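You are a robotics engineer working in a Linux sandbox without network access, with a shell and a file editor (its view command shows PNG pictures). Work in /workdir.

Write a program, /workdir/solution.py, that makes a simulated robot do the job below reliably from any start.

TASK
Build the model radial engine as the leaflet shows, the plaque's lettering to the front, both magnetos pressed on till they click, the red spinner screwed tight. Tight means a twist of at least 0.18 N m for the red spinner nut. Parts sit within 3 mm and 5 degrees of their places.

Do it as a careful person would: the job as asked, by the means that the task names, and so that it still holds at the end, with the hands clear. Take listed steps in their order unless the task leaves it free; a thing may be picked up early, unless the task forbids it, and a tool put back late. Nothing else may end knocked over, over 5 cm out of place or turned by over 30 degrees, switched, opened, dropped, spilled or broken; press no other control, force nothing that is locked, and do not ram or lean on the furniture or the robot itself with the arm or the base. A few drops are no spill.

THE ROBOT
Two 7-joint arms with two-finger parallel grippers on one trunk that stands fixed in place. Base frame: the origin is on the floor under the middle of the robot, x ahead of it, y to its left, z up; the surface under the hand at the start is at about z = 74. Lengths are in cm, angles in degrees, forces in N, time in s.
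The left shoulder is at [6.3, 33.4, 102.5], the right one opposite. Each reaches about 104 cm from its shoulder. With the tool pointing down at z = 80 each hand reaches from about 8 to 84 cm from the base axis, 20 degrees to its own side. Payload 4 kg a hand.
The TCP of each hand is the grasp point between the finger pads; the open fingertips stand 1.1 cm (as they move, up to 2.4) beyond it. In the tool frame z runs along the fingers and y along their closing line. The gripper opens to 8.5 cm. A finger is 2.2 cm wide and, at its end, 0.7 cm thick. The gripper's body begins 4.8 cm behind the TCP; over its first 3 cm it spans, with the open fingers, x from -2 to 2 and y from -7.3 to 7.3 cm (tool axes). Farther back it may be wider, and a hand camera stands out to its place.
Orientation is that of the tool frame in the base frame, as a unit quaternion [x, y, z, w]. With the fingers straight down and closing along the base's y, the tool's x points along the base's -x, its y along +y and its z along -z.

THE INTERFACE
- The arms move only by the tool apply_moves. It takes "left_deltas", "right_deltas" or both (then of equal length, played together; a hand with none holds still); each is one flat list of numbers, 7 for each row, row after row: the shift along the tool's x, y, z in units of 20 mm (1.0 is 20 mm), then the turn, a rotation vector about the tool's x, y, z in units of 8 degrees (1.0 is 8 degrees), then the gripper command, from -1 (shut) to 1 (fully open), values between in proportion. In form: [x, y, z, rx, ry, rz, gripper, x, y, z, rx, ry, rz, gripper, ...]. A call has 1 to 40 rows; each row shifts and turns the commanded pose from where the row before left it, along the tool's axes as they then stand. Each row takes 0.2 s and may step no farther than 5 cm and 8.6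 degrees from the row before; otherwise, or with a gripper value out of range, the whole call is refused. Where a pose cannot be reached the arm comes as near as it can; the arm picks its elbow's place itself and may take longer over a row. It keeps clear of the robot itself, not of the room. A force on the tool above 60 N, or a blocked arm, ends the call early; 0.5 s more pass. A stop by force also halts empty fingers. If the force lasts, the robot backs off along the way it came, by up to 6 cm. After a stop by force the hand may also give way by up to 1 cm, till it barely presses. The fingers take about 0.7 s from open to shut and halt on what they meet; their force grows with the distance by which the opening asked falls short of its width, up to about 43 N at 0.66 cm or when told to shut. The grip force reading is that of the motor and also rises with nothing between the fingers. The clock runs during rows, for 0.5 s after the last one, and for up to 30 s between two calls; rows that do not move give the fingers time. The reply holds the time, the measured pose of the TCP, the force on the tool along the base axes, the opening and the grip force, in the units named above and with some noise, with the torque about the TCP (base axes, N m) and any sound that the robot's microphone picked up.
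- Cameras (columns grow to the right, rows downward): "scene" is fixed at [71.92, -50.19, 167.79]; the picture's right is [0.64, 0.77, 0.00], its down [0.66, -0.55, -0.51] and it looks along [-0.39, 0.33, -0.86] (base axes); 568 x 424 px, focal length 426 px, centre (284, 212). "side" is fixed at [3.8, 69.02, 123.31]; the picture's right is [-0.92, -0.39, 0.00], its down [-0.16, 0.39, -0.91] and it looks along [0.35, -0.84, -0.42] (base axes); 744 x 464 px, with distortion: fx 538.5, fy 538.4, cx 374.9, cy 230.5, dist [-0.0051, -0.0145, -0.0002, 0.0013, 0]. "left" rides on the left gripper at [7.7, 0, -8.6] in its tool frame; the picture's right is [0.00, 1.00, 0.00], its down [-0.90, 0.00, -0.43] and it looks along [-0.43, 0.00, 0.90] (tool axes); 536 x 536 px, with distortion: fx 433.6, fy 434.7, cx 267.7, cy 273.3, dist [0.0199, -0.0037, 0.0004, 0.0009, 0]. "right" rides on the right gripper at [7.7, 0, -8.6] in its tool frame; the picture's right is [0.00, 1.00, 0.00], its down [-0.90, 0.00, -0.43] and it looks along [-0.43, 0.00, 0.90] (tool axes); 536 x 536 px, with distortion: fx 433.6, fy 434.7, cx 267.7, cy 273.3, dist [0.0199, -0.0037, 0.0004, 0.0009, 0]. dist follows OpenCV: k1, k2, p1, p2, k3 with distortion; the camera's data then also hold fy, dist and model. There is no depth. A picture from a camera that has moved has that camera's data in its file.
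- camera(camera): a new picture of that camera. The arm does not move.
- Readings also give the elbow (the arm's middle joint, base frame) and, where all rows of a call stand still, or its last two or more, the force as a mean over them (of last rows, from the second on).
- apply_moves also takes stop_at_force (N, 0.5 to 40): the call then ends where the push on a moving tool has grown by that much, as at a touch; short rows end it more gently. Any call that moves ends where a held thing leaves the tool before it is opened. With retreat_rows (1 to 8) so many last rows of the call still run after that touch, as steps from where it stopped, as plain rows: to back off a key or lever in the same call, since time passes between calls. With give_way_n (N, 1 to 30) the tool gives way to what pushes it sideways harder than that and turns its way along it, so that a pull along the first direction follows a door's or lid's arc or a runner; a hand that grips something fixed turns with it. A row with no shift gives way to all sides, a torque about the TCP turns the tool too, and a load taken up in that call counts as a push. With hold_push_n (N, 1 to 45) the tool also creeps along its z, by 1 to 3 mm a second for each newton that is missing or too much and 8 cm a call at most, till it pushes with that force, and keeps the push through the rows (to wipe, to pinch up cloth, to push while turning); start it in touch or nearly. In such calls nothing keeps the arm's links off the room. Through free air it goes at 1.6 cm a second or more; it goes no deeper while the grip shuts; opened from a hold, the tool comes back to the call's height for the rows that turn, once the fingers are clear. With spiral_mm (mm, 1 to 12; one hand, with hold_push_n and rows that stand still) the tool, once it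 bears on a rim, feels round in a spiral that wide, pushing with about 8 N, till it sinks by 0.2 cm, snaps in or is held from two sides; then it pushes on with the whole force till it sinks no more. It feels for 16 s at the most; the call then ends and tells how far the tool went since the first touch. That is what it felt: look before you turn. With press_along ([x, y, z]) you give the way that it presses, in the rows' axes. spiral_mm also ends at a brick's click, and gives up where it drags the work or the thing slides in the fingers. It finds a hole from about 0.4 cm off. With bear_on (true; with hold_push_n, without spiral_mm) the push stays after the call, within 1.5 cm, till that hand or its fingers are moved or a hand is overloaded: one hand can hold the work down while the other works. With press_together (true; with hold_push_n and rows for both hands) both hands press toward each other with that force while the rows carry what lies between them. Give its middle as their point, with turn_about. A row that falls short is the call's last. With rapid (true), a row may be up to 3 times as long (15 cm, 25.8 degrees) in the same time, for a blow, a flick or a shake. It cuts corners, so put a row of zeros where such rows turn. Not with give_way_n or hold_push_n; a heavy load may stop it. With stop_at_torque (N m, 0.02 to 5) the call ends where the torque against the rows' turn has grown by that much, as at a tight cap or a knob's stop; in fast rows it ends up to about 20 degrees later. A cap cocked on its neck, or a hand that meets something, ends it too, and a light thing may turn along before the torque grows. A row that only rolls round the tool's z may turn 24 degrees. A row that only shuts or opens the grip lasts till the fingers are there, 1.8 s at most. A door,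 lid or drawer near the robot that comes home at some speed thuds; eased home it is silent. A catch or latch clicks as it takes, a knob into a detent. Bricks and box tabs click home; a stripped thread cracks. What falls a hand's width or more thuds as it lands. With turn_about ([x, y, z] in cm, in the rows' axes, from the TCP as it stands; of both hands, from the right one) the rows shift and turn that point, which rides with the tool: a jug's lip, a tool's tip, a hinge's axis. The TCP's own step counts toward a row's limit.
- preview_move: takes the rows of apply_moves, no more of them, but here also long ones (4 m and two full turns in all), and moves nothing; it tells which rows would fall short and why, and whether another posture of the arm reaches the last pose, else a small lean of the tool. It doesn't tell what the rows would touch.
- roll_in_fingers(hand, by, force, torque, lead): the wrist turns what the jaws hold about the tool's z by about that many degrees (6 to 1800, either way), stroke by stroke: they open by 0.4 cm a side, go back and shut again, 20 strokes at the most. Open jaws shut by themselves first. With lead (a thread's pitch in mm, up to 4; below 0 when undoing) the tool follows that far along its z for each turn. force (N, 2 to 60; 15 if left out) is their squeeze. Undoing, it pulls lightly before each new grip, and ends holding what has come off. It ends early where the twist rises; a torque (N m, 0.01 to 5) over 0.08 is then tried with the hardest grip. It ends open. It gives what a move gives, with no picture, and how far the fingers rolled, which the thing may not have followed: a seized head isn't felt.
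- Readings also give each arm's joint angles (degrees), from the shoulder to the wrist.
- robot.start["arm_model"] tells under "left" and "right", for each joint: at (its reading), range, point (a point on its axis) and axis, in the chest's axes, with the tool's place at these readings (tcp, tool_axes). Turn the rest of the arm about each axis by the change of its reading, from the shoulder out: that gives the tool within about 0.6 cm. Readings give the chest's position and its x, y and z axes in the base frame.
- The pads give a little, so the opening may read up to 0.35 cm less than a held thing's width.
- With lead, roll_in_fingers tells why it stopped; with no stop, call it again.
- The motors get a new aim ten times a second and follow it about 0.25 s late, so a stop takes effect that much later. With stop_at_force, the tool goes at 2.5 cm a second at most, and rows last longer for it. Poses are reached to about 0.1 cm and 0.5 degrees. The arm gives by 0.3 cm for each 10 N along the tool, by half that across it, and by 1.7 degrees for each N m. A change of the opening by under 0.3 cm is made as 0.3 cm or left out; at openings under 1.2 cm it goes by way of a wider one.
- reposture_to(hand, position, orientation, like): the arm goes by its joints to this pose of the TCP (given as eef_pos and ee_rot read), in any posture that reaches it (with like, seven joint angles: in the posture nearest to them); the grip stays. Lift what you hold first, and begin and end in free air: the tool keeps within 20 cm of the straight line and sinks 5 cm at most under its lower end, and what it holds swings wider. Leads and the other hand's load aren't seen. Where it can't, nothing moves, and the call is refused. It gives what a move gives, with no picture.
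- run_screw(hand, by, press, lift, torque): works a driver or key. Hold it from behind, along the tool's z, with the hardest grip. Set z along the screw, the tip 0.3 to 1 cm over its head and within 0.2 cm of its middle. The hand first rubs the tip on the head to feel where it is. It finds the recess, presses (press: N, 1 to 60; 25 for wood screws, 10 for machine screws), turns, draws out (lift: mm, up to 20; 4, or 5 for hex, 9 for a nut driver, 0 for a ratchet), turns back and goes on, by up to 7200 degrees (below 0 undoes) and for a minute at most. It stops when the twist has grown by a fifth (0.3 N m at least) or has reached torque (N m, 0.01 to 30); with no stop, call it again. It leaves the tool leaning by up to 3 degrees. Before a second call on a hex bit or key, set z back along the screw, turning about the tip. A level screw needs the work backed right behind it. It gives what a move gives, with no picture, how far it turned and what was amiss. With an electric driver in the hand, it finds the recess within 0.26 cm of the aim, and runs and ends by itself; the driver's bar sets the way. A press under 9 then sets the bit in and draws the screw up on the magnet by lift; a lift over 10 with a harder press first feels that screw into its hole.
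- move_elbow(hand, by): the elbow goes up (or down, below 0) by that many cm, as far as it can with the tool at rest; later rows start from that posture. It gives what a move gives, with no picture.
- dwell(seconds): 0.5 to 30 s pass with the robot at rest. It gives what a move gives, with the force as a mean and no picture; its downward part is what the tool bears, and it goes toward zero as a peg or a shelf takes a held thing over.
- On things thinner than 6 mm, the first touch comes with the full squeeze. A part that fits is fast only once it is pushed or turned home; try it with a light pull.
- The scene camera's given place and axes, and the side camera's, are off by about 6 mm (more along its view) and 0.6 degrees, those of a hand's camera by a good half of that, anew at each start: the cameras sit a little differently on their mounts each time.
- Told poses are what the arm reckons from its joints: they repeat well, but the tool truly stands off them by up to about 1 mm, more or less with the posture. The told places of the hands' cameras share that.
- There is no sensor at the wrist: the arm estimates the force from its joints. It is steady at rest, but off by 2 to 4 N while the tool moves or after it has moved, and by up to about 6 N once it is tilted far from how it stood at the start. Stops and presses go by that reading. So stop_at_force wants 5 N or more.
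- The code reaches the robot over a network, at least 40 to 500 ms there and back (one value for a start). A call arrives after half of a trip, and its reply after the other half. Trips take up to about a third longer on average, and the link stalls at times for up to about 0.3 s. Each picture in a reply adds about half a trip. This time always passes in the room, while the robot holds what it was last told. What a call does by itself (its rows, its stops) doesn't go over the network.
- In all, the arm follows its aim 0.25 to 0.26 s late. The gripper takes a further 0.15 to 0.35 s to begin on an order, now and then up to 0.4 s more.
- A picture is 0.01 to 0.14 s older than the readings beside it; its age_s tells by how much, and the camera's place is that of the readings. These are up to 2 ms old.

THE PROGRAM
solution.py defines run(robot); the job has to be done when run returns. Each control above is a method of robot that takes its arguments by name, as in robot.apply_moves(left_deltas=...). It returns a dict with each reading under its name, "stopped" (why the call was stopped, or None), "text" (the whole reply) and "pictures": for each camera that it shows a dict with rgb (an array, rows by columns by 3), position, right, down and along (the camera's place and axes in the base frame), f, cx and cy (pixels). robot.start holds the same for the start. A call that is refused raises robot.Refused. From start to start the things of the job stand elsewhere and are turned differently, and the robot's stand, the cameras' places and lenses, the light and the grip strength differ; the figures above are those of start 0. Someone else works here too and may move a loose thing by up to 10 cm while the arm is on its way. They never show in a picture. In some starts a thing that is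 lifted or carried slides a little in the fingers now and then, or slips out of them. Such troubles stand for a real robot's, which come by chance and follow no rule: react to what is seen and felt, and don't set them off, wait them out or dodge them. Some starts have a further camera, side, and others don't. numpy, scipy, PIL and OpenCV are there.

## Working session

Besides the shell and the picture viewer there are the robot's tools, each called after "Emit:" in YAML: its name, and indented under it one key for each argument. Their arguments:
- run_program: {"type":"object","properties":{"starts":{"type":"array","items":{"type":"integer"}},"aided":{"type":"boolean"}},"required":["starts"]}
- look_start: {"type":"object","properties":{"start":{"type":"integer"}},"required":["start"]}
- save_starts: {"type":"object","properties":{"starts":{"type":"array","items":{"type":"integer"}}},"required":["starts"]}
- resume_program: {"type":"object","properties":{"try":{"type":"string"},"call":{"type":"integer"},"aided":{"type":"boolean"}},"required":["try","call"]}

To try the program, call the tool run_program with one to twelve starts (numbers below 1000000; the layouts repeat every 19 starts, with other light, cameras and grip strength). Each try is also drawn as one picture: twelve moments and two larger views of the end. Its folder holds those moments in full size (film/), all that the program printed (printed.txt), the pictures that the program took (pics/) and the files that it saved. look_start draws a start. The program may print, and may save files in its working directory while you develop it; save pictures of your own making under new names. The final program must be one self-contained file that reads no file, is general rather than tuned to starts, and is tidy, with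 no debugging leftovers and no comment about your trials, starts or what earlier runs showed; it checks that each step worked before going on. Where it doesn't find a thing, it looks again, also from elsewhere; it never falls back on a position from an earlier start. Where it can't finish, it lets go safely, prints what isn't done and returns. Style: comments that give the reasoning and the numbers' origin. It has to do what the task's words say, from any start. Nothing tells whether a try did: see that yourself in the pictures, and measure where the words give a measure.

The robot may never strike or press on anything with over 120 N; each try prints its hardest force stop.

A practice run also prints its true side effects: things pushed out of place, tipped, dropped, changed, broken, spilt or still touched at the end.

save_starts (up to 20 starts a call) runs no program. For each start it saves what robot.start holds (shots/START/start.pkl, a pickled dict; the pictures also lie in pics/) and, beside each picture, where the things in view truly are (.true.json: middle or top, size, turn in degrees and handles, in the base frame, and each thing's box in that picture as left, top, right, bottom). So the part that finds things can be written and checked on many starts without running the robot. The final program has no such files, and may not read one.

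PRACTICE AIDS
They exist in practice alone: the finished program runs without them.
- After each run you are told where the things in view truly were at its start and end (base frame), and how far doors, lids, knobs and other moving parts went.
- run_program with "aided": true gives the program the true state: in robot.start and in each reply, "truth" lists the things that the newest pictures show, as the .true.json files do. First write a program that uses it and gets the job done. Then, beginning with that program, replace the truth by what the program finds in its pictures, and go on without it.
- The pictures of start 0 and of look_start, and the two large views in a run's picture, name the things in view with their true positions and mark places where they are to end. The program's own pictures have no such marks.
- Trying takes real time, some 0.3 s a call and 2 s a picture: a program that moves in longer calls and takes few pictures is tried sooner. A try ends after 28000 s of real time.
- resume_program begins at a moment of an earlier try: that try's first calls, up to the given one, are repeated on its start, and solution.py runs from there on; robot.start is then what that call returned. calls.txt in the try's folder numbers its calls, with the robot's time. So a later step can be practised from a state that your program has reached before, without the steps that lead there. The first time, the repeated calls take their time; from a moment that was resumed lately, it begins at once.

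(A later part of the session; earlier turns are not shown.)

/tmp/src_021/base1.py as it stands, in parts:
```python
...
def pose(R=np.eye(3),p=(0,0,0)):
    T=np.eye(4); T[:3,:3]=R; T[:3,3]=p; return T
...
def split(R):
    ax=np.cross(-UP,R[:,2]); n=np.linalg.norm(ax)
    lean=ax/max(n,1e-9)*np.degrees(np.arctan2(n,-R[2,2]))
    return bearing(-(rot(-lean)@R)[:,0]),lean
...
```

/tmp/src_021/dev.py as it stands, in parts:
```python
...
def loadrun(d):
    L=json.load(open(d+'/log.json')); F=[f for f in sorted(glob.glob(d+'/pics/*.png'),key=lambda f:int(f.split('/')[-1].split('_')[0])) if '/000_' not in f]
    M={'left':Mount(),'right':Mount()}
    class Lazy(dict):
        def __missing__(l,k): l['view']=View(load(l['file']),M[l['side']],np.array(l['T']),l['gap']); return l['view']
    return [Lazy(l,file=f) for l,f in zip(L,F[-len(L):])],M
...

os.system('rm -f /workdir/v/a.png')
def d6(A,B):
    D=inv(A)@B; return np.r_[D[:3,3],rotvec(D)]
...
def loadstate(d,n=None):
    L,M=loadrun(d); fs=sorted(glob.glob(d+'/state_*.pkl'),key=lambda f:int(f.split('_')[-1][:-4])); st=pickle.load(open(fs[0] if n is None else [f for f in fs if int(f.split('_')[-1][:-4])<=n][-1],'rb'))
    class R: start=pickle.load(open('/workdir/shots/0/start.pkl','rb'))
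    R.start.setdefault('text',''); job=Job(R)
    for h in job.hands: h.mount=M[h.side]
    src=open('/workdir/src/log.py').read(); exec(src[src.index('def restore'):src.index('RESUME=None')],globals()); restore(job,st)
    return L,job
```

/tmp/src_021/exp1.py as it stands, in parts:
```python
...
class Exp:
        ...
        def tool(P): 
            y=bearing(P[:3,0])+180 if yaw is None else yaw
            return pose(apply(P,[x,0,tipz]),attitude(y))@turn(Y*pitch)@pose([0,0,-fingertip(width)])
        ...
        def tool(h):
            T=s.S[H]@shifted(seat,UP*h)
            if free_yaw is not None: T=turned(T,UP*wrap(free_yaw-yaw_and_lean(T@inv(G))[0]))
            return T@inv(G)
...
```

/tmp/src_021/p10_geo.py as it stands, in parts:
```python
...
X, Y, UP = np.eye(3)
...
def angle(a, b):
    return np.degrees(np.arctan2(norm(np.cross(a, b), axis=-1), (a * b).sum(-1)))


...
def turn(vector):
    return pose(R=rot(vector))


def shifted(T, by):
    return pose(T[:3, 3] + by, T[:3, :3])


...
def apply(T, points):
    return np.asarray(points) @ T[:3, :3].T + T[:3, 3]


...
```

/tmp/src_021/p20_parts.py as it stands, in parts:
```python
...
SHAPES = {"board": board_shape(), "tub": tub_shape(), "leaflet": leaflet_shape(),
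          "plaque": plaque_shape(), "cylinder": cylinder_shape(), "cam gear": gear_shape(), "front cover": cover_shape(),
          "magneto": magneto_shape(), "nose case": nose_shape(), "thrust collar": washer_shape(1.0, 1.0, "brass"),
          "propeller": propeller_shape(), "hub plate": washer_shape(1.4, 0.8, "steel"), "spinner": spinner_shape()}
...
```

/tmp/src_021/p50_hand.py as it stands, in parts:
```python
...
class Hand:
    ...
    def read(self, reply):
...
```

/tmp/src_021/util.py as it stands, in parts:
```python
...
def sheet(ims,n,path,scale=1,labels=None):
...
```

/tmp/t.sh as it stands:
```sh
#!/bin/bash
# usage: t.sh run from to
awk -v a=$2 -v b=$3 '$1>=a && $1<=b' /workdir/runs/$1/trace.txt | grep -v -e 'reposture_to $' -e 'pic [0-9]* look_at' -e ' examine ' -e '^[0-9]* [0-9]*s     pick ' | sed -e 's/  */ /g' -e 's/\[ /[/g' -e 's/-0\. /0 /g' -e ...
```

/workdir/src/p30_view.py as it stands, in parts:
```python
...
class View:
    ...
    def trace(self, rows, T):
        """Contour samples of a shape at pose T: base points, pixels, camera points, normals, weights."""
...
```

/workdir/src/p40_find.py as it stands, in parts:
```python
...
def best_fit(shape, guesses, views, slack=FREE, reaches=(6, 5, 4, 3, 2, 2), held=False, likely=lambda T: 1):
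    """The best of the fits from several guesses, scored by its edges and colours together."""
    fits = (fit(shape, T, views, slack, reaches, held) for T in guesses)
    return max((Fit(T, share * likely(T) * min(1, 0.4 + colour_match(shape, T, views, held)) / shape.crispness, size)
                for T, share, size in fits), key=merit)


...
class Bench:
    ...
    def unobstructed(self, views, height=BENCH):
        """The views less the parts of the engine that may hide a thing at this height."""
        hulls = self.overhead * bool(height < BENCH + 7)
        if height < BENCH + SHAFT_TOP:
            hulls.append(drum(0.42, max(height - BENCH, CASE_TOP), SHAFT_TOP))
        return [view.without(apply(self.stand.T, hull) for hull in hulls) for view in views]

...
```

Emit:
run_program:
  starts: [93,98,102,68,69,70,75]

```text
start 93: the program ran to its end; ended at 1818 s after 572 calls; force stops 0; side effects: none; picture: runs/021_start93/film.png
truly, at the start (base frame, cm): engine stand middle [50.3, -0.4, 83.9], turned -167.0 degrees; engine cylinder middle [36.5, 33.6, 76.3], turned 20.0 degrees; engine cylinder middle [39.1, 26.5, 76.3], turned -144.0 degrees; engine cylinder middle [39.1, 16.6, 76.3], turned -1.0 degrees; engine cylinder middle [47.8, 33.2, 76.3], turned 143.0 degrees; engine cylinder middle [36.7, 9.0, 75.3], turned -173.0 degrees; engine cylinder middle [46.7, 19.2, 76.3], turned -115.0 degrees; engine cylinder middle [55.8, 29.4, 76.3], turned -34.0 degrees; brass plaque middle [56.7, 20.3, 76.2], turned -91.0 degrees; cam gear middle [53.0, -28.1, 75.6], turned -84.0 degrees; front cover middle [52.2, -19.1, 76.3], turned -84.0 degrees; nose case middle [53.7, -35.3, 76.0], turned -84.0 degrees; thrust collar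 middle [46.5, -13.4, 75.0], turned -77.0 degrees; wooden propeller middle [60.8, -25.8, 75.6], turned -84.0 degrees; hub plate middle [34.6, -28.5, 75.3], turned 74.0 degrees; magneto middle [45.2, -19.2, 76.0], turned -64.0 degrees
truly, at the end (base frame, cm): engine stand middle [50.3, -0.4, 83.9], turned -167.0 degrees; engine cylinder middle [47.0, -7.4, 83.3], turned -128.0 degrees; engine cylinder middle [52.1, 3.2, 83.3], turned 77.0 degrees; engine cylinder middle [56.2, 0.0, 83.3], turned 26.0 degrees; engine cylinder middle [52.2, -8.6, 83.3], turned -77.0 degrees; engine cylinder middle [56.3, -5.3, 83.3], turned -26.0 degrees; engine cylinder middle [47.0, 2.0, 83.3], turned 129.0 degrees; engine cylinder middle [44.7, -2.7, 83.3], turned -180.0 degrees; brass plaque middle [48.5, 7.1, 77.3], turned -167.0 degrees; cam gear middle [50.8, -2.7, 85.3], turned 146.0 degrees; front cover middle [50.8, -2.7, 86.0], turned 13.0 degrees; nose case middle [50.8, -2.7, 88.5], turned -60.0 degrees; thrust collar middle [50.8, -2.7, 90.1], turned 154.0 degrees; wooden propeller middle [50.8, -2.7, 91.3], turned -167.0 degrees; hub plate middle [50.8, -2.7, 92.4], turned 93.0 degrees; magneto middle [48.3, -3.3, 87.6], turned -67.0 degrees
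0 injected twist 0
571 The engine is built.

start 98: the program ran to its end; ended at 1974 s after 682 calls; force stops 0; side effects: none; picture: runs/021_start98/film.png
truly, at the start (base frame, cm): engine stand middle [58.2, -4.0, 83.9], turned -101.0 degrees; engine cylinder middle [42.3, 10.5, 76.1], turned 124.0 degrees; engine cylinder middle [52.7, 11.6, 76.3], turned 21.0 degrees; engine cylinder middle [42.1, 21.7, 76.3], turned 67.0 degrees; engine cylinder middle [45.3, 27.9, 76.3], turned 177.0 degrees; engine cylinder middle [50.1, 20.0, 76.3], turned 82.0 degrees; engine cylinder middle [57.6, 22.3, 76.3], turned 71.0 degrees; engine cylinder middle [55.5, 30.6, 76.3], turned 114.0 degrees; brass plaque middle [60.7, 17.3, 76.2], turned -96.0 degrees; cam gear middle [59.0, -28.4, 75.6], turned -89.0 degrees; front cover middle [58.9, -19.4, 76.3], turned -89.0 degrees; nose case middle [59.1, -35.7, 76.0], turned -89.0 degrees; thrust collar middle [48.1, -29.6, 75.4], turned 65.0 degrees; wooden propeller middle [67.0, -26.9, 75.6], turned -89.0 degrees; hub plate middle [39.7, -19.0, 75.0], turned -37.0 degrees; magneto middle [51.2, -18.5, 76.0], turned -89.0 degrees
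truly, at the end (base frame, cm): engine stand middle [65.9, -3.4, 83.9], turned -101.0 degrees; engine cylinder middle [72.9, 0.0, 83.3], turned 40.0 degrees; engine cylinder middle [65.7, -9.4, 83.3], turned -114.0 degrees; engine cylinder middle [63.4, -0.2, 83.3], turned 143.0 degrees; engine cylinder middle [62.4, -5.4, 83.3], turned -166.0 degrees; engine cylinder middle [71.0, -9.3, 83.3], turned -63.0 degrees; engine cylinder middle [74.2, -5.1, 83.3], turned -11.0 degrees; engine cylinder middle [68.1, 2.1, 83.3], turned 91.0 degrees; brass plaque middle [58.4, -1.9, 77.3], turned -101.0 degrees; cam gear middle [68.3, -3.9, 85.3], turned -115.0 degrees; front cover middle [68.3, -3.9, 86.0], turned -101.0 degrees; nose case middle [68.3, -3.9, 88.5], turned -27.0 degrees; thrust collar middle [68.3, -3.9, 90.1], turned 83.0 degrees; wooden propeller middle [68.3, -3.9, 91.3], turned -103.0 degrees; hub plate middle [68.3, -3.9, 92.4], turned -133.0 degrees; magneto middle [68.8, -1.4, 87.6], turned 144.0 degrees
0 injected twist -5
297 cylinder: it binds in its slot
352 cylinder: it binds in its slot
681 The engine is built.

start 102: the program ran to its end; ended at 2175 s after 703 calls; force stops 0; side effects: none; picture: runs/021_start102/film.png
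truly, at the start (base frame, cm): engine stand middle [52.0, -9.1, 83.9], turned -84.0 degrees; engine cylinder middle [60.3, 7.0, 76.3], turned -178.0 degrees; engine cylinder middle [40.0, 19.0, 76.3], turned 0.0 degrees; engine cylinder middle [51.6, 4.4, 75.4], turned -175.0 degrees; engine cylinder middle [52.3, 11.8, 76.3], turned 144.0 degrees; engine cylinder middle [40.9, 9.7, 76.3], turned -136.0 degrees; engine cylinder middle [34.6, 33.6, 75.3], turned -162.0 degrees; engine cylinder middle [46.7, 25.3, 76.3], turned 113.0 degrees; brass plaque middle [57.6, 14.5, 76.2], turned -90.0 degrees; cam gear middle [53.1, -34.5, 75.6], turned -177.0 degrees; front cover middle [52.7, -24.1, 76.3], turned -88.0 degrees; nose case middle [53.4, -40.4, 76.0], turned -88.0 degrees; thrust collar middle [35.7, -44.0, 75.4], turned -135.0 degrees; wooden propeller middle [65.3, -35.1, 75.3], turned -89.0 degrees; hub plate middle [43.9, -41.8, 75.3], turned 27.0 degrees; magneto middle [43.4, -24.0, 76.0], turned -28.0 degrees
truly, at the end (base frame, cm): engine stand middle [52.1, -9.1, 83.9], turned -84.0 degrees; engine cylinder middle [53.8, -14.8, 83.3], turned -97.0 degrees; engine cylinder middle [57.7, -3.7, 83.3], turned 58.0 degrees; engine cylinder middle [60.4, -8.1, 83.3], turned 6.0 degrees; engine cylinder middle [58.7, -13.1, 83.3], turned -45.0 degrees; engine cylinder middle [48.7, -6.8, 83.3], turned 161.0 degrees; engine cylinder middle [52.5, -3.1, 83.3], turned 109.0 degrees; engine cylinder middle [49.3, -12.0, 83.3], turned -148.0 degrees; brass plaque middle [44.5, -9.9, 77.3], turned -84.0 degrees; cam gear middle [54.4, -8.8, 85.3], turned 39.0 degrees; front cover middle [54.4, -8.8, 86.0], turned -83.0 degrees; nose case middle [54.5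, -8.8, 88.5], turned 0.0 degrees; thrust collar middle [54.5, -8.8, 90.1], turned -82.0 degrees; wooden propeller middle [54.4, -8.9, 91.3], turned 97.0 degrees; hub plate middle [54.4, -8.9, 92.4], turned 62.0 degrees; magneto middle [54.2, -6.3, 87.6], turned 59.0 degrees
0 injected twist 0
214 cylinder: it binds in its slot
274 cylinder: it binds in its slot
596 hub plate: it slipped out of the fingers
624 hub plate: it slipped out of the fingers
702 The engine is built.

start 68: the program ran to its end; ended at 1747 s after 603 calls; force stops 0; side effects: none; picture: runs/021_start68/film.png
truly, at the start (base frame, cm): engine stand middle [48.0, 8.4, 83.9], turned -82.0 degrees; engine cylinder middle [43.7, 38.4, 76.3], turned -171.0 degrees; engine cylinder middle [41.5, 29.4, 76.3], turned -73.0 degrees; engine cylinder middle [42.9, 20.9, 76.1], turned 115.0 degrees; engine cylinder middle [50.5, 40.4, 76.3], turned 80.0 degrees; engine cylinder middle [56.3, 19.2, 75.4], turned -167.0 degrees; engine cylinder middle [49.9, 27.9, 76.3], turned 67.0 degrees; engine cylinder middle [57.2, 42.5, 76.3], turned 0.0 degrees; brass plaque middle [57.6, 29.5, 76.2], turned -90.0 degrees; cam gear middle [56.5, -15.8, 75.6], turned 123.0 degrees; front cover middle [55.6, -7.3, 76.3], turned 94.0 degrees; nose case middle [54.8, -26.2, 76.0], turned -93.0 degrees; thrust collar middle [36.2, -10.8, 75.0], turned -94.0 degrees; wooden propeller middle [66.1, -23.3, 75.6], turned -95.0 degrees; hub plate middle [43.0, -12.6, 75.3], turned -76.0 degrees; magneto middle [46.6, -8.1, 76.0], turned 135.0 degrees
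truly, at the end (base frame, cm): engine stand middle [48.0, 8.4, 83.9], turned -82.0 degrees; engine cylinder middle [44.6, 10.5, 83.3], turned 163.0 degrees; engine cylinder middle [54.8, 4.6, 83.3], turned -43.0 degrees; engine cylinder middle [56.3, 9.6, 83.3], turned 8.0 degrees; engine cylinder middle [45.3, 5.3, 83.3], turned -146.0 degrees; engine cylinder middle [53.4, 14.0, 83.3], turned 60.0 degrees; engine cylinder middle [48.2, 14.4, 83.3], turned 111.0 degrees; engine cylinder middle [49.9, 2.7, 83.3], turned -94.0 degrees; brass plaque middle [40.4, 7.3, 77.3], turned -81.0 degrees; cam gear middle [50.3, 8.8, 85.3], turned -38.0 degrees; front cover middle [50.3, 8.7, 86.0], turned -82.0 degrees; nose case middle [50.3, 8.8, 88.5], turned -16.0 degrees; thrust collar middle [50.4, 8.7, 90.1], turned 98.0 degrees; wooden propeller middle [50.3, 8.8, 91.3], turned -83.0 degrees; hub plate middle [50.4, 8.8, 92.4], turned -66.0 degrees; magneto middle [50.0, 11.3, 87.6], turned 128.0 degrees
0 injected twist 0
197 cylinder: it slipped out of the fingers
601 The engine is built.

start 69: the program ran to its end; ended at 1806 s after 641 calls; force stops 0; side effects: none; picture: runs/021_start69/film.png
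truly, at the start (base frame, cm): engine stand middle [43.4, -7.4, 83.9], turned -7.0 degrees; engine cylinder middle [40.5, 30.5, 76.3], turned 170.0 degrees; engine cylinder middle [36.8, 22.9, 76.2], turned -62.0 degrees; engine cylinder middle [40.0, 8.9, 76.3], turned 107.0 degrees; engine cylinder middle [42.5, 24.3, 76.3], turned -2.0 degrees; engine cylinder middle [56.3, 30.6, 76.3], turned 167.0 degrees; engine cylinder middle [48.1, 11.0, 76.3], turned 118.0 degrees; engine cylinder middle [56.2, 21.9, 76.3], turned -148.0 degrees; brass plaque middle [57.6, 14.5, 76.2], turned -90.0 degrees; cam gear middle [51.2, -33.3, 75.6], turned 45.0 degrees; front cover middle [53.7, -24.4, 76.3], turned -89.0 degrees; nose case middle [53.9, -40.7, 76.0], turned -89.0 degrees; thrust collar middle [35.8, -26.6, 75.4], turned 36.0 degrees; wooden propeller middle [67.4, -41.2, 75.2], turned -45.0 degrees; hub plate middle [34.9, -21.0, 75.2], turned -108.0 degrees; magneto middle [46.0, -23.5, 76.0], turned -89.0 degrees
truly, at the end (base frame, cm): engine stand middle [37.4, -7.9, 83.9], turned 8.0 degrees; engine cylinder middle [31.9, -2.4, 83.3], turned 149.0 degrees; engine cylinder middle [35.2, -11.3, 83.3], turned -108.0 degrees; engine cylinder middle [36.2, 0.5, 83.3], turned 98.0 degrees; engine cylinder middle [43.1, -6.0, 83.3], turned -5.0 degrees; engine cylinder middle [31.4, -7.7, 83.3], turned -159.0 degrees; engine cylinder middle [40.4, -10.5, 83.3], turned -56.0 degrees; engine cylinder middle [41.2, -1.1, 83.3], turned 46.0 degrees; brass plaque middle [38.5, -15.4, 77.3], turned 8.0 degrees; cam gear middle [37.0, -5.5, 85.3], turned 97.0 degrees; front cover middle [37.1, -5.5, 86.0], turned -172.0 degrees; nose case middle [37.1, -5.5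, 88.5], turned -54.0 degrees; thrust collar middle [37.1, -5.5, 90.1], turned 55.0 degrees; wooden propeller middle [37.1, -5.5, 91.3], turned 7.0 degrees; hub plate middle [37.1, -5.5, 92.4], turned 90.0 degrees; magneto middle [34.5, -5.9, 87.6], turned 87.0 degrees
0 injected twist -5
639 The engine is built.

start 70: the program ran to its end; ended at 1803 s after 615 calls; force stops 0; side effects: none; picture: runs/021_start70/film.png
truly, at the start (base frame, cm): engine stand middle [46.8, -11.6, 83.9], turned 86.0 degrees; engine cylinder middle [30.3, 24.8, 76.2], turned -24.0 degrees; engine cylinder middle [36.3, 17.5, 76.3], turned -87.0 degrees; engine cylinder middle [40.8, -2.2, 75.3], turned -15.0 degrees; engine cylinder middle [44.0, 15.9, 76.3], turned -51.0 degrees; engine cylinder middle [54.2, 1.4, 76.3], turned 173.0 degrees; engine cylinder middle [30.6, 7.9, 76.3], turned -120.0 degrees; engine cylinder middle [31.6, 18.0, 76.3], turned 90.0 degrees; brass plaque middle [52.6, 9.5, 76.2], turned -90.0 degrees; cam gear middle [48.1, -37.0, 75.6], turned 39.0 degrees; front cover middle [48.3, -29.5, 76.3], turned -90.0 degrees; nose case middle [50.7, -46.8, 76.0], turned 161.0 degrees; thrust collar middle [39.6, -49.7, 75.4], turned -102.0 degrees; wooden propeller middle [58.6, -43.1, 75.6], turned -75.0 degrees; hub plate middle [40.0, -23.3, 75.0], turned -113.0 degrees; magneto middle [40.6, -28.5, 76.0], turned -90.0 degrees
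truly, at the end (base frame, cm): engine stand middle [46.8, -11.6, 83.9], turned 86.0 degrees; engine cylinder middle [46.1, -5.6, 83.3], turned 73.0 degrees; engine cylinder middle [40.3, -15.9, 83.3], turned -133.0 degrees; engine cylinder middle [41.0, -6.5, 83.3], turned 124.0 degrees; engine cylinder middle [38.4, -11.0, 83.3], turned 176.0 degrees; engine cylinder middle [45.3, -17.4, 83.3], turned -81.0 degrees; engine cylinder middle [49.6, -14.5, 83.3], turned -30.0 degrees; engine cylinder middle [50.0, -9.2, 83.3], turned 22.0 degrees; brass plaque middle [54.4, -12.2, 77.3], turned 86.0 degrees; cam gear middle [44.4, -11.5, 85.3], turned 99.0 degrees; front cover middle [44.4, -11.4, 86.0], turned 86.0 degrees; nose case middle [44.4, -11.4, 88.5], turned -104.0 degrees; thrust collar middle [44.4, -11.5, 90.1], turned -3.0 degrees; wooden propeller middle [44.4, -11.5, 91.3], turned 87.0 degrees; hub plate middle [44.4, -11.5, 92.4], turned -108.0 degrees; magneto middle [44.6, -8.9, 87.6], turned -9.0 degrees
0 injected twist 0
334 cam gear: it is no longer where it was
538 hub plate: a finger landed on something
614 The engine is built.

start 75: the program ran to its end; ended at 1624 s after 578 calls; force stops 0; side effects: none; picture: runs/021_start75/film.png
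truly, at the start (base frame, cm): engine stand middle [46.3, -11.9, 83.9], turned -89.0 degrees; engine cylinder middle [34.7, 11.1, 76.3], turned 121.0 degrees; engine cylinder middle [45.1, 7.0, 76.3], turned 175.0 degrees; engine cylinder middle [34.6, 4.3, 76.3], turned -1.0 degrees; engine cylinder middle [44.9, 22.5, 76.3], turned -86.0 degrees; engine cylinder middle [38.5, 21.8, 76.3], turned -85.0 degrees; engine cylinder middle [47.3, 0.0, 76.2], turned 96.0 degrees; engine cylinder middle [52.1, 17.3, 76.3], turned -118.0 degrees; brass plaque middle [52.2, 8.1, 76.2], turned -91.0 degrees; cam gear middle [48.3, -38.5, 75.6], turned -90.0 degrees; front cover middle [48.3, -29.5, 76.3], turned -90.0 degrees; nose case middle [48.3, -45.8, 76.0], turned -90.0 degrees; thrust collar middle [37.0, -30.4, 75.4], turned 90.0 degrees; wooden propeller middle [56.3, -37.0, 75.6], turned -90.0 degrees; hub plate middle [36.9, -24.3, 75.3], turned 129.0 degrees; magneto middle [41.7, -27.1, 76.0], turned -125.0 degrees
truly, at the end (base frame, cm): engine stand middle [46.3, -11.9, 83.9], turned -89.0 degrees; engine cylinder middle [47.4, -17.7, 83.3], turned -102.0 degrees; engine cylinder middle [54.7, -11.7, 83.3], turned 1.0 degrees; engine cylinder middle [52.5, -16.5, 83.3], turned -50.0 degrees; engine cylinder middle [43.3, -14.6, 83.3], turned -153.0 degrees; engine cylinder middle [52.3, -7.0, 83.3], turned 53.0 degrees; engine cylinder middle [47.2, -6.0, 83.3], turned 104.0 degrees; engine cylinder middle [43.2, -9.3, 83.3], turned 156.0 degrees; brass plaque middle [38.7, -12.1, 77.3], turned -89.0 degrees; cam gear middle [48.6, -11.8, 85.3], turned -74.0 degrees; front cover middle [48.6, -11.8, 86.0], turned -89.0 degrees; nose case middle [48.7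, -11.8, 88.5], turned 6.0 degrees; thrust collar middle [48.7, -11.8, 90.1], turned 116.0 degrees; wooden propeller middle [48.6, -11.8, 91.3], turned 91.0 degrees; hub plate middle [48.6, -11.8, 92.4], turned 151.0 degrees; magneto middle [48.7, -14.4, 87.6], turned 133.0 degrees
0 injected twist 0
140 cylinder: it is no longer where it was
577 The engine is built.
```

```bash
cd /workdir; cat > /tmp/end.py <<'E'
exec(open('/workdir/src/dev.py').read())
ims=[]
for r in sorted(glob.glob('/workdir/runs/%s_*'%sys.argv[1])):
    F=sorted(glob.glob(r+'/pics/*.png'),key=lambda f:int(f.split('/')[-1].split('_')[0]))
    im=cv2.imread(F[-1])[:,:,::-1].copy()[90:490,68:468].copy(); cv2.putText(im,r.split('_')[-1],(3,16),0,.6,(255,255,0),2); ims.append(im)
sheet(ims,4,'/workdir/v/a.png')
E
python3 /tmp/end.py 021; tail -qn1 runs/021*/trace.txt | cut -c1-40,110-; grep -h -e 'rose to' -e ' screw 0' runs/021*/trace.txt | sed 's/  */ /g' | cut -c1-70 | paste - - - - | sed 's/[0-9]*s //g;s/< roll_in_fingers fingers//'; for x in "98 280 297" "98 335 352" "102 197 214" "102 257 274"; do set -- $x; echo == $1; /tmp/t.sh 021_start$1 $2 $3 120 | grep -v -e 'pic ' -e '< stopped' -e fitted -e 'lower False'; done
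```

```text
703 2175s END real 3103 wait 2673 {'appl 397} 184 rss 588
603 1747s END real 2637 wait 2259 {'appl 379} 160 rss 575
641 1806s END real 2821 wait 2459 {'appl 453} 177 rss 558
615 1803s END real 2742 wait 2383 {'appl 391} 162 rss 559
578 1624s END real 2561 wait 2250 {'appl 430} 157 rss 561
572 1817s END real 2685 wait 2347 {'appl 369} 150 rss 573
682 1974s END real 2973 wait 2593 {'appl 417} 186 rss 578
695 screw 0.27/86 [ 0.01 0.01 -0.32 -0. -0. 0. ]	698 screw 0.30/85 [ 0.01 -0. -0.3 0. -0. 0. ]	700 < roll_in_fingerfingerrolled: 476.0 | strokes: 5 | stopp	701 screw 0.33/87 [ 0.02 -0. -0.1 0. 0. 0. ]
581 screw 0.36/87 [ 0.01 -0.02 -0.28 0. -0. 0. ]	597 screw 0.41/85 [ 0. -0.01 -0.33 0. 0. 0. ]	599 < roll_in_fingerfingerrolled: 492.0 | strokes: 5 | stopp	600 screw 0.28/87 [ 0.01 -0.01 -0.2 -0. -0. -0. ]
611 screw 0.29/87 [ 0.01 -0.01 -0.27 -0. -0. -0. ]	629 screw 0.35/86 [ 0.01 0.01 -0.29 -0. 0. 0. ]	631 < roll_in_fingerfingerrolled: 678.0 | strokes: 6 | stopp	632 screw 0.34/86 [ 0. -0.01 -0.19 -0. 0. -0. ]
592 screw 0.29/86 [ 0.01 -0. -0.34 0. -0. 0. ]	610 screw 0.26/85 [ 0. -0. -0.3 -0. 0. -0. ]	612 < roll_in_fingerfingerrolled: 480.0 | strokes: 5 | stopp	613 screw 0.36/87 [ 0.01 0.01 -0.12 -0. -0. -0. ]
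570 screw 0.32/86 [-0. -0.01 -0.31 0. -0. -0. ]	573 screw 0.31/85 [ 0. -0.01 -0.34 -0. 0. -0. ]	575 < roll_in_fingerfingerrolled: 480.0 | strokes: 5 | stopp	576 screw 0.31/86 [ 0.01 -0.01 -0.09 0. -0. 0. ]
564 screw 0.31/86 [ 0.01 0.01 -0.29 -0. 0. -0. ]	567 screw 0.35/85 [ 0. -0.02 -0.32 -0. -0. 0. ]	569 < roll_in_fingerfingerrolled: 475.0 | strokes: 5 | stopp	570 screw 0.29/85 [ 0.01 -0.01 -0.13 0. 0. 0. ]
652 screw 0.33/88 [ 0.01 0.01 -0.36 -0. 0. -0. ]	668 screw 0.34/87 [ 0. -0. -0.19 -0. 0. -0. ]	679 < roll_in_fingerfingerrolled: 472.0 | strokes: 5 | stopp	680 screw 0.31/85 [ 0.01 -0. -0.26 -0. -0. -0. ]
== 98
281 best 0.47/261 [0. 0.02 0 -0.02 0 -0.26]
281 best 0.41/264 [0.36 0.02 -1.03 0.05 28.05 -0.25]
281 slid [-0.12 0.03 -0.11] [0. 0 -0.]
284 best 0.43/268 [-0.07 0 0.4 -0.05 -0.01 -0.09]
284 best 0.29/263 [0.27 -0.01 -0.97 0.01 30.63 -0.32]
284 slid [0 0.01 0.03] [0. 0 -0.]
286 feel lower True left [0.02 -0.09 0.66] F [-1.8 -3.2 -1. ] gap 2.28
288 best 0.41/267 [-0.08 -0.01 0.39 -0.05 0 -0.12]
288 best 0.28/263 [0.27 -0.01 -0.97 0.02 30.56 -0.3 ]
288 slid [0 0 0.01] [0. 0 -0.]
290 feel lower True left [0 -0.03 0.76] F [-0.5 0.2 0.2] gap 2.28
292 best 0.43/266 [-0.08 -0.01 0.39 -0.05 0 -0.19]
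292 best 0.28/263 [0.27 -0.01 -0.97 0.02 30.5 -0.31]
292 slid [0 0 0.] [0. 0 -0.]
295 best 0.44/246 [-0.08 -0.01 0.39 -0.04 0 -0.2 ]
295 best 0.32/240 [0.29 -0.02 -0.97 0.02 31.07 -0.24]
295 slid [0 0 0.] [0. 0 -0.]
296 feel came_to_rest True left [0.05 0.02 0.69] F [0.7 0.6 -0.2] gap 2.28
297 feel came_to_rest True left [0.05 0.02 1.88] F [0.1 1.3 1.2] gap 2.28
297 PRINT cylinder: it binds in its slot
== 98
335 best 0.47/264 [-0.08 0 0.39 -0.02 -0.01 0.01]
335 best 0.29/261 [0.25 0 -0.98 -0.04 30.51 0.01]
335 slid [0 0 -0.] [0 0 -0.]
337 feel lower True left [0.07 0.1 0.72] F [-0.5 -1.2 1. ] gap 2.28
339 best 0.48/264 [-0.08 0.01 0.39 -0.03 0 0.06]
339 best 0.29/261 [0.25 0 -0.98 -0.04 30.52 0 ]
339 slid [0. 0 -0.] [0 0 -0.]
341 feel lower True left [0.01 -0.18 0.74] F [-2.8 -3.1 -0.8] gap 2.28
344 best 0.48/263 [-0.08 -0.01 0.39 -0.01 0 -0.08]
344 best 0.34/275 [0.32 0 -0.53 -0.02 23.56 -0.01]
344 slid [0. 0 0.] [0 0 -0.]
347 best 0.46/264 [-0.08 0.01 0.39 -0.05 0 0.09]
347 best 0.32/274 [0.3 -0.01 -0.51 0.07 23.23 -0.34]
347 slid [0 0 -0.] [0 0 -0.]
350 best 0.45/264 [-0.08 0 0.39 -0.01 -0.01 -0.03]
350 best 0.33/261 [0.28 0 -0.98 -0.03 31.33 0.04]
350 slid [0 0 -0.] [0 0 -0.]
351 feel came_to_rest True left [0.06 0.14 0.88] F [2.5 3.5 -0.1] gap 2.28
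352 feel came_to_rest True left [0.06 0.14 2.06] F [1.4 3.3 0.3] gap 2.28
352 PRINT cylinder: it binds in its slot
== 102
198 feel pick False left [-0.02 0.05 0 ] F [0.5 0.8 3.5] gap 3.08
202 best 0.46/272 [0.01 0 0.23 0.01 0.04 -0.11]
202 best 0.33/257 [0.31 0 -1.04 -0.03 29.65 0.03]
202 slid [-0.02 0 -0.02] [0 0 -0.]
205 best 0.42/268 [-0.03 0 0.2 0 0 -0.15]
205 best 0.31/254 [0.25 0 -1.06 0 30.16 0.04]
205 slid [-0.05 0 -0.05] [0 0 -0.]
207 feel lower True left [0.06 -0.11 0.52] F [0. -1.4 3.1] gap 2.27
209 best 0.39/266 [-0.09 0 0.39 0 0.01 -0.04]
209 best 0.28/254 [0.28 0 -1. 0.01 30.18 0.08]
209 slid [-0.01 0 0 ] [0 0 -0.]
211 feel lower True left [0.01 -0.09 0.16] F [-0.9 -1.9 2.6] gap 2.27
212 best 0.42/268 [-0.06 0 0.41 0 0.02 0 ]
212 best 0.32/254 [0.28 0 -0.99 0.03 30.14 0.06]
212 slid [-0.01 0 0.05] [0 0 -0.]
213 feel came_to_rest True left [0.01 -0.1 0.61] F [0.2 -2.5 3.1] gap 2.27
214 feel came_to_rest True left [0.03 -0.09 1.71] F [0.2 -2. 1.8] gap 2.27
214 PRINT cylinder: it binds in its slot
== 102
262 feel pick False left [-0.05 -0.02 -0.01] F [-0.8 -0.6 -0.7] gap 3.08
266 best 0.33/269 [0.01 0.01 0 -0.05 -0.01 0.36]
266 best 0.28/269 [0.34 0.02 -1.03 -0.17 27.56 0.35]
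266 slid [-0.12 -0.01 -0.11] [0 0 0.]
269 best 0.37/274 [-0.04 -0.01 0.41 -0.01 -0.03 -0.08]
269 best 0.28/265 [0.32 0.01 -0.97 -0.07 32.28 0.12]
269 slid [-0.01 0 0.08] [0 0 0.]
272 best 0.37/275 [-0.05 -0.01 0.4 -0.01 0.02 -0.04]
272 best 0.27/263 [0.28 0 -1. -0.02 29.62 0.07]
272 slid [-0.01 0 0.05] [0 0 0.]
273 feel came_to_rest True left [-0.04 -0.02 0.31] F [-0.6 -0.9 0.5] gap 2.27
274 feel came_to_rest True left [-0.03 -0.02 1.48] F [0.6 -1.3 0.9] gap 2.27
274 PRINT cylinder: it binds in its slot
```

View /workdir/v/a.png

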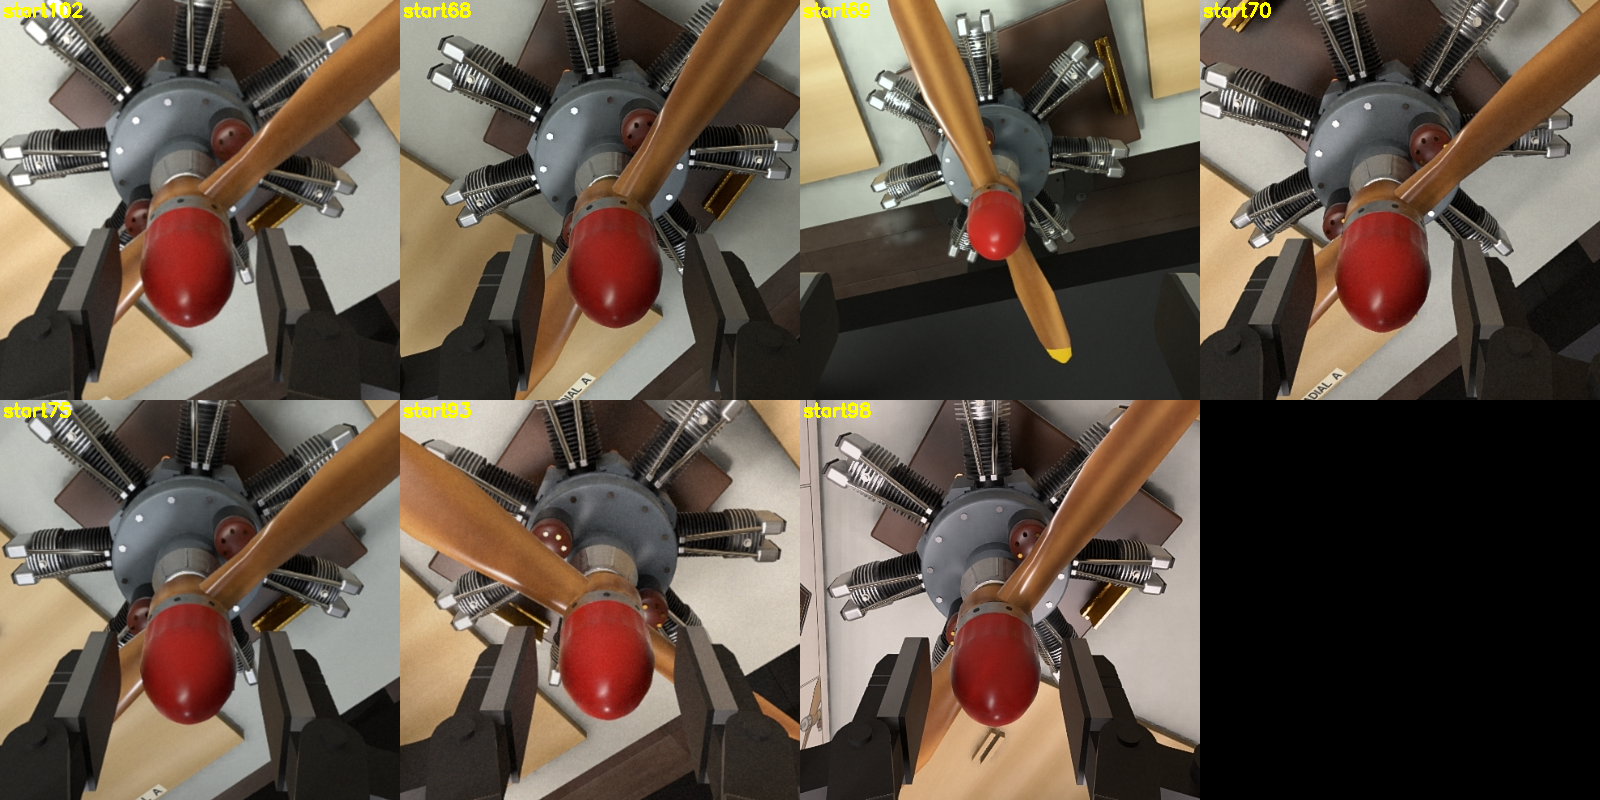

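```bash
cd /workdir
cat > /tmp/c.py <<'E'
exec(open('/workdir/src/dev.py').read())
sh=SHAPES['cylinder']
for r in sys.argv[1:]:
    d='/workdir/runs/'+r; L,job=loadstate(d); tr=open(d+'/trace.txt').read().split('\n')
    for k,l in enumerate(L):
        if not(l['carried'] and l['carried'][0]=='cylinder' and l['tag']=='overview/bring' and L[k-1]['tag'].startswith('pick') and L[k+1]['tag'].startswith('insert')): continue
        T=np.array(l['carried'][1]); job.bench.stand.T=np.array(L[k+1]['stand'])
        end=next(m['n'] for m in L[k:] if not m['carried'])
        lines=[x for x in tr if x and x.split()[0].isdigit() and l['n']<=int(x.split()[0])<=end]
        out='%dmiss'%sum('lower True' in x for x in lines)+(' BIND' if any('binds' in x for x in lines) else '')+' '+''.join(re.findall(r'rest True left \[.* (\S+) *\] F','\n'.join(lines))[-1:])
        o=[]
        for m in (l,L[k+1]):
            v=job.bench.unobstructed([m['view']],apply(m['view'].tool@T,sh.hull)[:,2].max())
            P=apply(T,[2,0,0])
            st=[shifted(pose(P)@turn(Y*a)@pose(-P)@T,-T[:3,2]*s) for a in (-8,-4,0,4,8) for s in (-.15,.15,.45)]
            f=best_fit(sh,st,v,(.3,.05,.3,.5,8,1),(9,7,5,4,3,2,2),held=True); e=d6(T@pose([2,0,0]),f.T@pose([2,0,0]))
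            o.append('%.2f x%5.2f z%5.2f p%5.1f'%(f.score,e[0],e[2],e[4]))
        print(r[9:],l['n'],'pitch%3d'%angle(T[:3,2],-UP),' | '.join(o),out,flush=True)
E
export OMP_NUM_THREADS=1; (python3 /tmp/c.py 021_start{98,102,68} > /tmp/o1 2>&1 & python3 /tmp/c.py 019_start52 021_start{69,70} > /tmp/o2 2>&1; wait); cat /tmp/o1 /tmp/o2; grep -h -B1 'left the tool' runs/0{17,18,19,20,21}*/trace.txt | grep -v '^--' | cut -c1-90
```

```text
98 127 pitch 12 0.44 x-0.08 z 0.10 p  0.4 | 0.43 x-0.08 z 0.10 p  0.2 0miss 0.76
98 152 pitch 12 0.50 x-0.05 z 0.14 p  0.8 | 0.49 x-0.04 z 0.11 p  0.6 0miss 0.76
98 177 pitch 12 0.40 x 0.01 z 0.03 p  2.2 | 0.47 x-0.01 z 0.11 p  2.1 0miss 0.87
98 203 pitch 11 0.50 x-0.16 z 0.21 p -0.5 | 0.26 x-0.11 z 0.13 p -1.5 3miss 0.82
98 248 pitch 12 0.53 x-0.15 z 0.16 p  0.5 | 0.27 x-0.18 z 0.21 p -2.4 0miss 0.78
98 281 pitch 12 0.58 x-0.08 z 0.40 p  8.4 | 0.56 x-0.04 z 0.15 p  4.8 2miss BIND 1.88
98 324 pitch 12 0.59 x-0.13 z 0.41 p  8.6 | 0.53 x-0.09 z 0.13 p  4.4 4miss BIND 2.06
98 378 pitch 11 0.56 x-0.04 z 0.15 p  0.5 | 0.54 x-0.05 z 0.16 p  0.4 0miss 0.7
98 405 pitch  5 0.53 x-0.08 z 0.09 p  0.8 | 0.40 x-0.21 z 0.29 p -4.0 0miss 0.81
102 150 pitch 12 0.40 x-0.03 z 0.18 p  1.2 | 0.47 x-0.01 z 0.14 p  0.7 0miss 0.67
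102 176 pitch 12 0.41 x 0.02 z 0.16 p  1.2 | 0.46 x-0.00 z 0.39 p  5.3 0miss 0.78
102 202 pitch 12 0.48 x-0.06 z 0.15 p  0.4 | 0.53 x-0.05 z 0.13 p  4.2 2miss BIND 1.71
102 239 pitch 11 0.48 x-0.04 z 0.14 p  0.5 | 0.50 x-0.05 z 0.39 p  5.3 0miss 0.72
102 266 pitch 12 0.38 x-0.01 z 0.04 p  2.7 | 0.42 x-0.02 z 0.06 p  2.8 0miss BIND 1.48
102 300 pitch 12 0.40 x-0.02 z 0.15 p  1.1 | 0.41 x-0.04 z 0.18 p  1.3 0miss 0.76
102 325 pitch 11 0.40 x-0.06 z 0.25 p  5.5 | 0.47 x-0.08 z 0.05 p  2.1 0miss 0.76
102 354 pitch 11 0.45 x-0.10 z 0.14 p  0.8 | 0.42 x-0.11 z 0.37 p  5.2 0miss 0.7
102 402 pitch 12 0.54 x-0.08 z 0.18 p  0.8 | 0.44 x-0.09 z 0.19 p  0.9 0miss 0.66
68 120 pitch 11 0.49 x-0.05 z 0.10 p  4.0 | 0.51 x-0.05 z 0.08 p  3.5 0miss 1.23
68 146 pitch 11 0.51 x 0.05 z 0.14 p  4.8 | 0.51 x 0.03 z 0.06 p  0.8 0miss 0.85
68 173 pitch  0 0.49 x-0.10 z 0.14 p  1.5 | 0.47 x-0.06 z 0.05 p  1.7 0miss 0.8
68 228 pitch 11 0.52 x 0.04 z 0.33 p  5.0 | 0.54 x 0.04 z 0.12 p  0.6 1miss 0.8
68 258 pitch 11 0.47 x-0.02 z 0.10 p  1.0 | 0.47 x-0.01 z 0.08 p  1.0 0miss 0.83
68 284 pitch 12 0.52 x-0.03 z 0.15 p  0.1 | 0.46 x-0.03 z 0.15 p  0.2 0miss 0.79
68 310 pitch 12 0.49 x-0.01 z 0.12 p  0.7 | 0.43 x-0.01 z 0.10 p  0.5 0miss 0.76
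52 145 pitch 11 0.48 x-0.04 z 0.07 p  1.3 | 0.49 x-0.05 z 0.06 p  1.1 0miss 0.76
52 170 pitch 12 0.44 x 0.03 z 0.03 p  1.4 | 0.48 x 0.03 z-0.00 p  0.5 0miss 0.76
52 197 pitch 11 0.46 x-0.06 z 0.03 p  0.8 | 0.48 x-0.09 z 0.30 p  8.3 1miss BIND 1.63
52 232 pitch 12 0.44 x-0.05 z 0.03 p  0.6 | 0.47 x-0.06 z 0.05 p  0.4 0miss 0.83
52 284 pitch 12 0.51 x-0.10 z 0.11 p  2.7 | 0.57 x-0.12 z 0.38 p  7.6 0miss 1.27
52 331 pitch 11 0.48 x-0.05 z 0.19 p  0.9 | 0.50 x-0.05 z 0.19 p  0.8 0miss 0.72
52 381 pitch 11 0.43 x 0.00 z 0.03 p  0.3 | 0.43 x-0.01 z 0.28 p  5.1 0miss 0.82
52 450 pitch  0 0.53 x-0.12 z 0.25 p  4.3 | 0.59 x-0.07 z 0.22 p  2.9 0miss 0.82
69 142 pitch 12 0.53 x-0.01 z 0.13 p  1.0 | 0.53 x-0.01 z 0.11 p  0.6 0miss 0.74
69 167 pitch 12 0.47 x-0.04 z 0.14 p  1.1 | 0.51 x-0.04 z 0.14 p  1.1 0miss 0.75
69 193 pitch  0 0.52 x-0.13 z 0.35 p  4.4 | 0.51 x 0.24 z 0.00 p  2.2 0miss 0.79
69 226 pitch 12 0.55 x-0.04 z 0.09 p  0.9 | 0.51 x-0.05 z 0.12 p  1.4 1miss 0.74
69 256 pitch 12 0.43 x 0.01 z-0.04 p  0.8 | 0.48 x 0.01 z-0.05 p  0.7 0miss 0.68
69 284 pitch 12 0.48 x-0.05 z 0.13 p  0.4 | 0.48 x-0.08 z 0.42 p  5.0 1miss 0.79
69 331 pitch 11 0.55 x-0.03 z 0.27 p  4.5 | 0.52 x-0.02 z 0.12 p  1.2 0miss 0.88
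70 155 pitch 12 0.45 x 0.01 z 0.24 p  5.7 | 0.44 x-0.04 z 0.19 p  1.1 0miss 0.73
70 182 pitch 12 0.40 x-0.10 z 0.19 p  1.5 | 0.52 x-0.10 z 0.17 p  1.2 0miss 0.63
70 208 pitch 11 0.45 x-0.05 z 0.13 p  0.6 | 0.48 x-0.07 z 0.37 p  5.1 0miss 0.68
70 234 pitch 12 0.46 x-0.05 z 0.13 p  0.6 | 0.46 x-0.06 z 0.15 p  0.7 0miss 0.76
70 260 pitch  0 0.51 x-0.14 z 0.32 p  4.3 | 0.58 x-0.07 z 0.20 p  3.1 0miss 0.8
70 286 pitch 12 0.43 x-0.05 z 0.09 p  0.4 | 0.43 x-0.13 z 0.40 p -0.2 0miss 0.69
70 312 pitch 12 0.51 x-0.06 z 0.32 p  4.8 | 0.49 x-0.10 z 0.44 p  4.8 0miss 0.69
79 232s     feel pick False left [-0.06  0.03 -0.05] F [-2.  -0.2  1.4] gap 1.28
81 236s   < apply_moves stopped in row 6 (right hand): the held thing left the tool; the c
403 1192s     feel pick False left [ 0.   -0.02 -0.06] F [ 0.2 -1.7  0.3] gap 3.4
406 1198s   < apply_moves stopped in row 5 (right hand): the held thing left the tool; the
437 1302s     feel pick False left [-0.03  0.03  0.  ] F [ 1.4 -0.1 -0.3] gap 6.84
440 1308s   < apply_moves stopped in row 5 (left hand): the held thing left the tool; the 
152 393s     feel pick False left [ 0.07 -0.01 -0.04] F [0.7 0.  0.5] gap 3.36
154 396s   < apply_moves stopped in row 6 (left hand): the held thing left the tool; the c
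536 1380s  big stand ['0.06 [85.64  9.3 ]']
537 1384s   < apply_moves heard: thud | stopped in row 15 (right hand): the held thing lef
141 378s     feel pick False left [ 0.02 -0.   -0.01] F [ 1.2  0.  -0.5] gap 3.13
144 384s   < apply_moves heard: thud | stopped in row 6 (left hand): the held thing left t
313 862s     feel pick False left [-0.06  0.   -0.05] F [ 1.4 -0.3  0. ] gap 3.09
315 866s   < apply_moves stopped in row 6 (left hand): the held thing left the tool; the c
414 1154s     feel pick False left [ 0.05  0.03 -0.02] F [ 2.4 -3.5  0. ] gap 6.8
416 1158s   < apply_moves stopped in row 6 (left hand): the held thing left the tool; the 
260 711s     feel pick False left [-0.02 -0.04 -0.06] F [-0.2  1.6  1.2] gap 3.07
262 715s   < apply_moves stopped in row 5 (left hand): the held thing left the tool; the c
254 696s     feel pick False left [-0.04 -0.01  0.02] F [ 1.7  1.  -1.2] gap 3.1
257 701s   < apply_moves heard: thud | stopped in row 5 (left hand): the held thing left t
117 328s     feel pick False left [ 0.04 -0.05 -0.04] F [ 1.6 -0.9 -0.3] gap 3.08
119 332s   < apply_moves stopped in row 5 (left hand): the held thing left the tool; the c
594 1740s     feel pick False left [ 0.03 -0.01 -0.06] F [0.4 0.4 3.1] gap 3.65
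596 1744s   < apply_moves stopped in row 8 (right hand): the held thing left the tool; the
622 1819s     feel pick False left [-0.07 -0.02 -0.1 ] F [0.2 1.  2.4] gap 3.59
624 1823s   < apply_moves stopped in row 6 (right hand): the held thing left the tool; the
195 498s     feel pick False left [-0.01  0.03 -0.08] F [-0.6  0.5  0.9] gap 3.12
197 502s   < apply_moves stopped in row 10 (left hand): the held thing left the tool; the 
```

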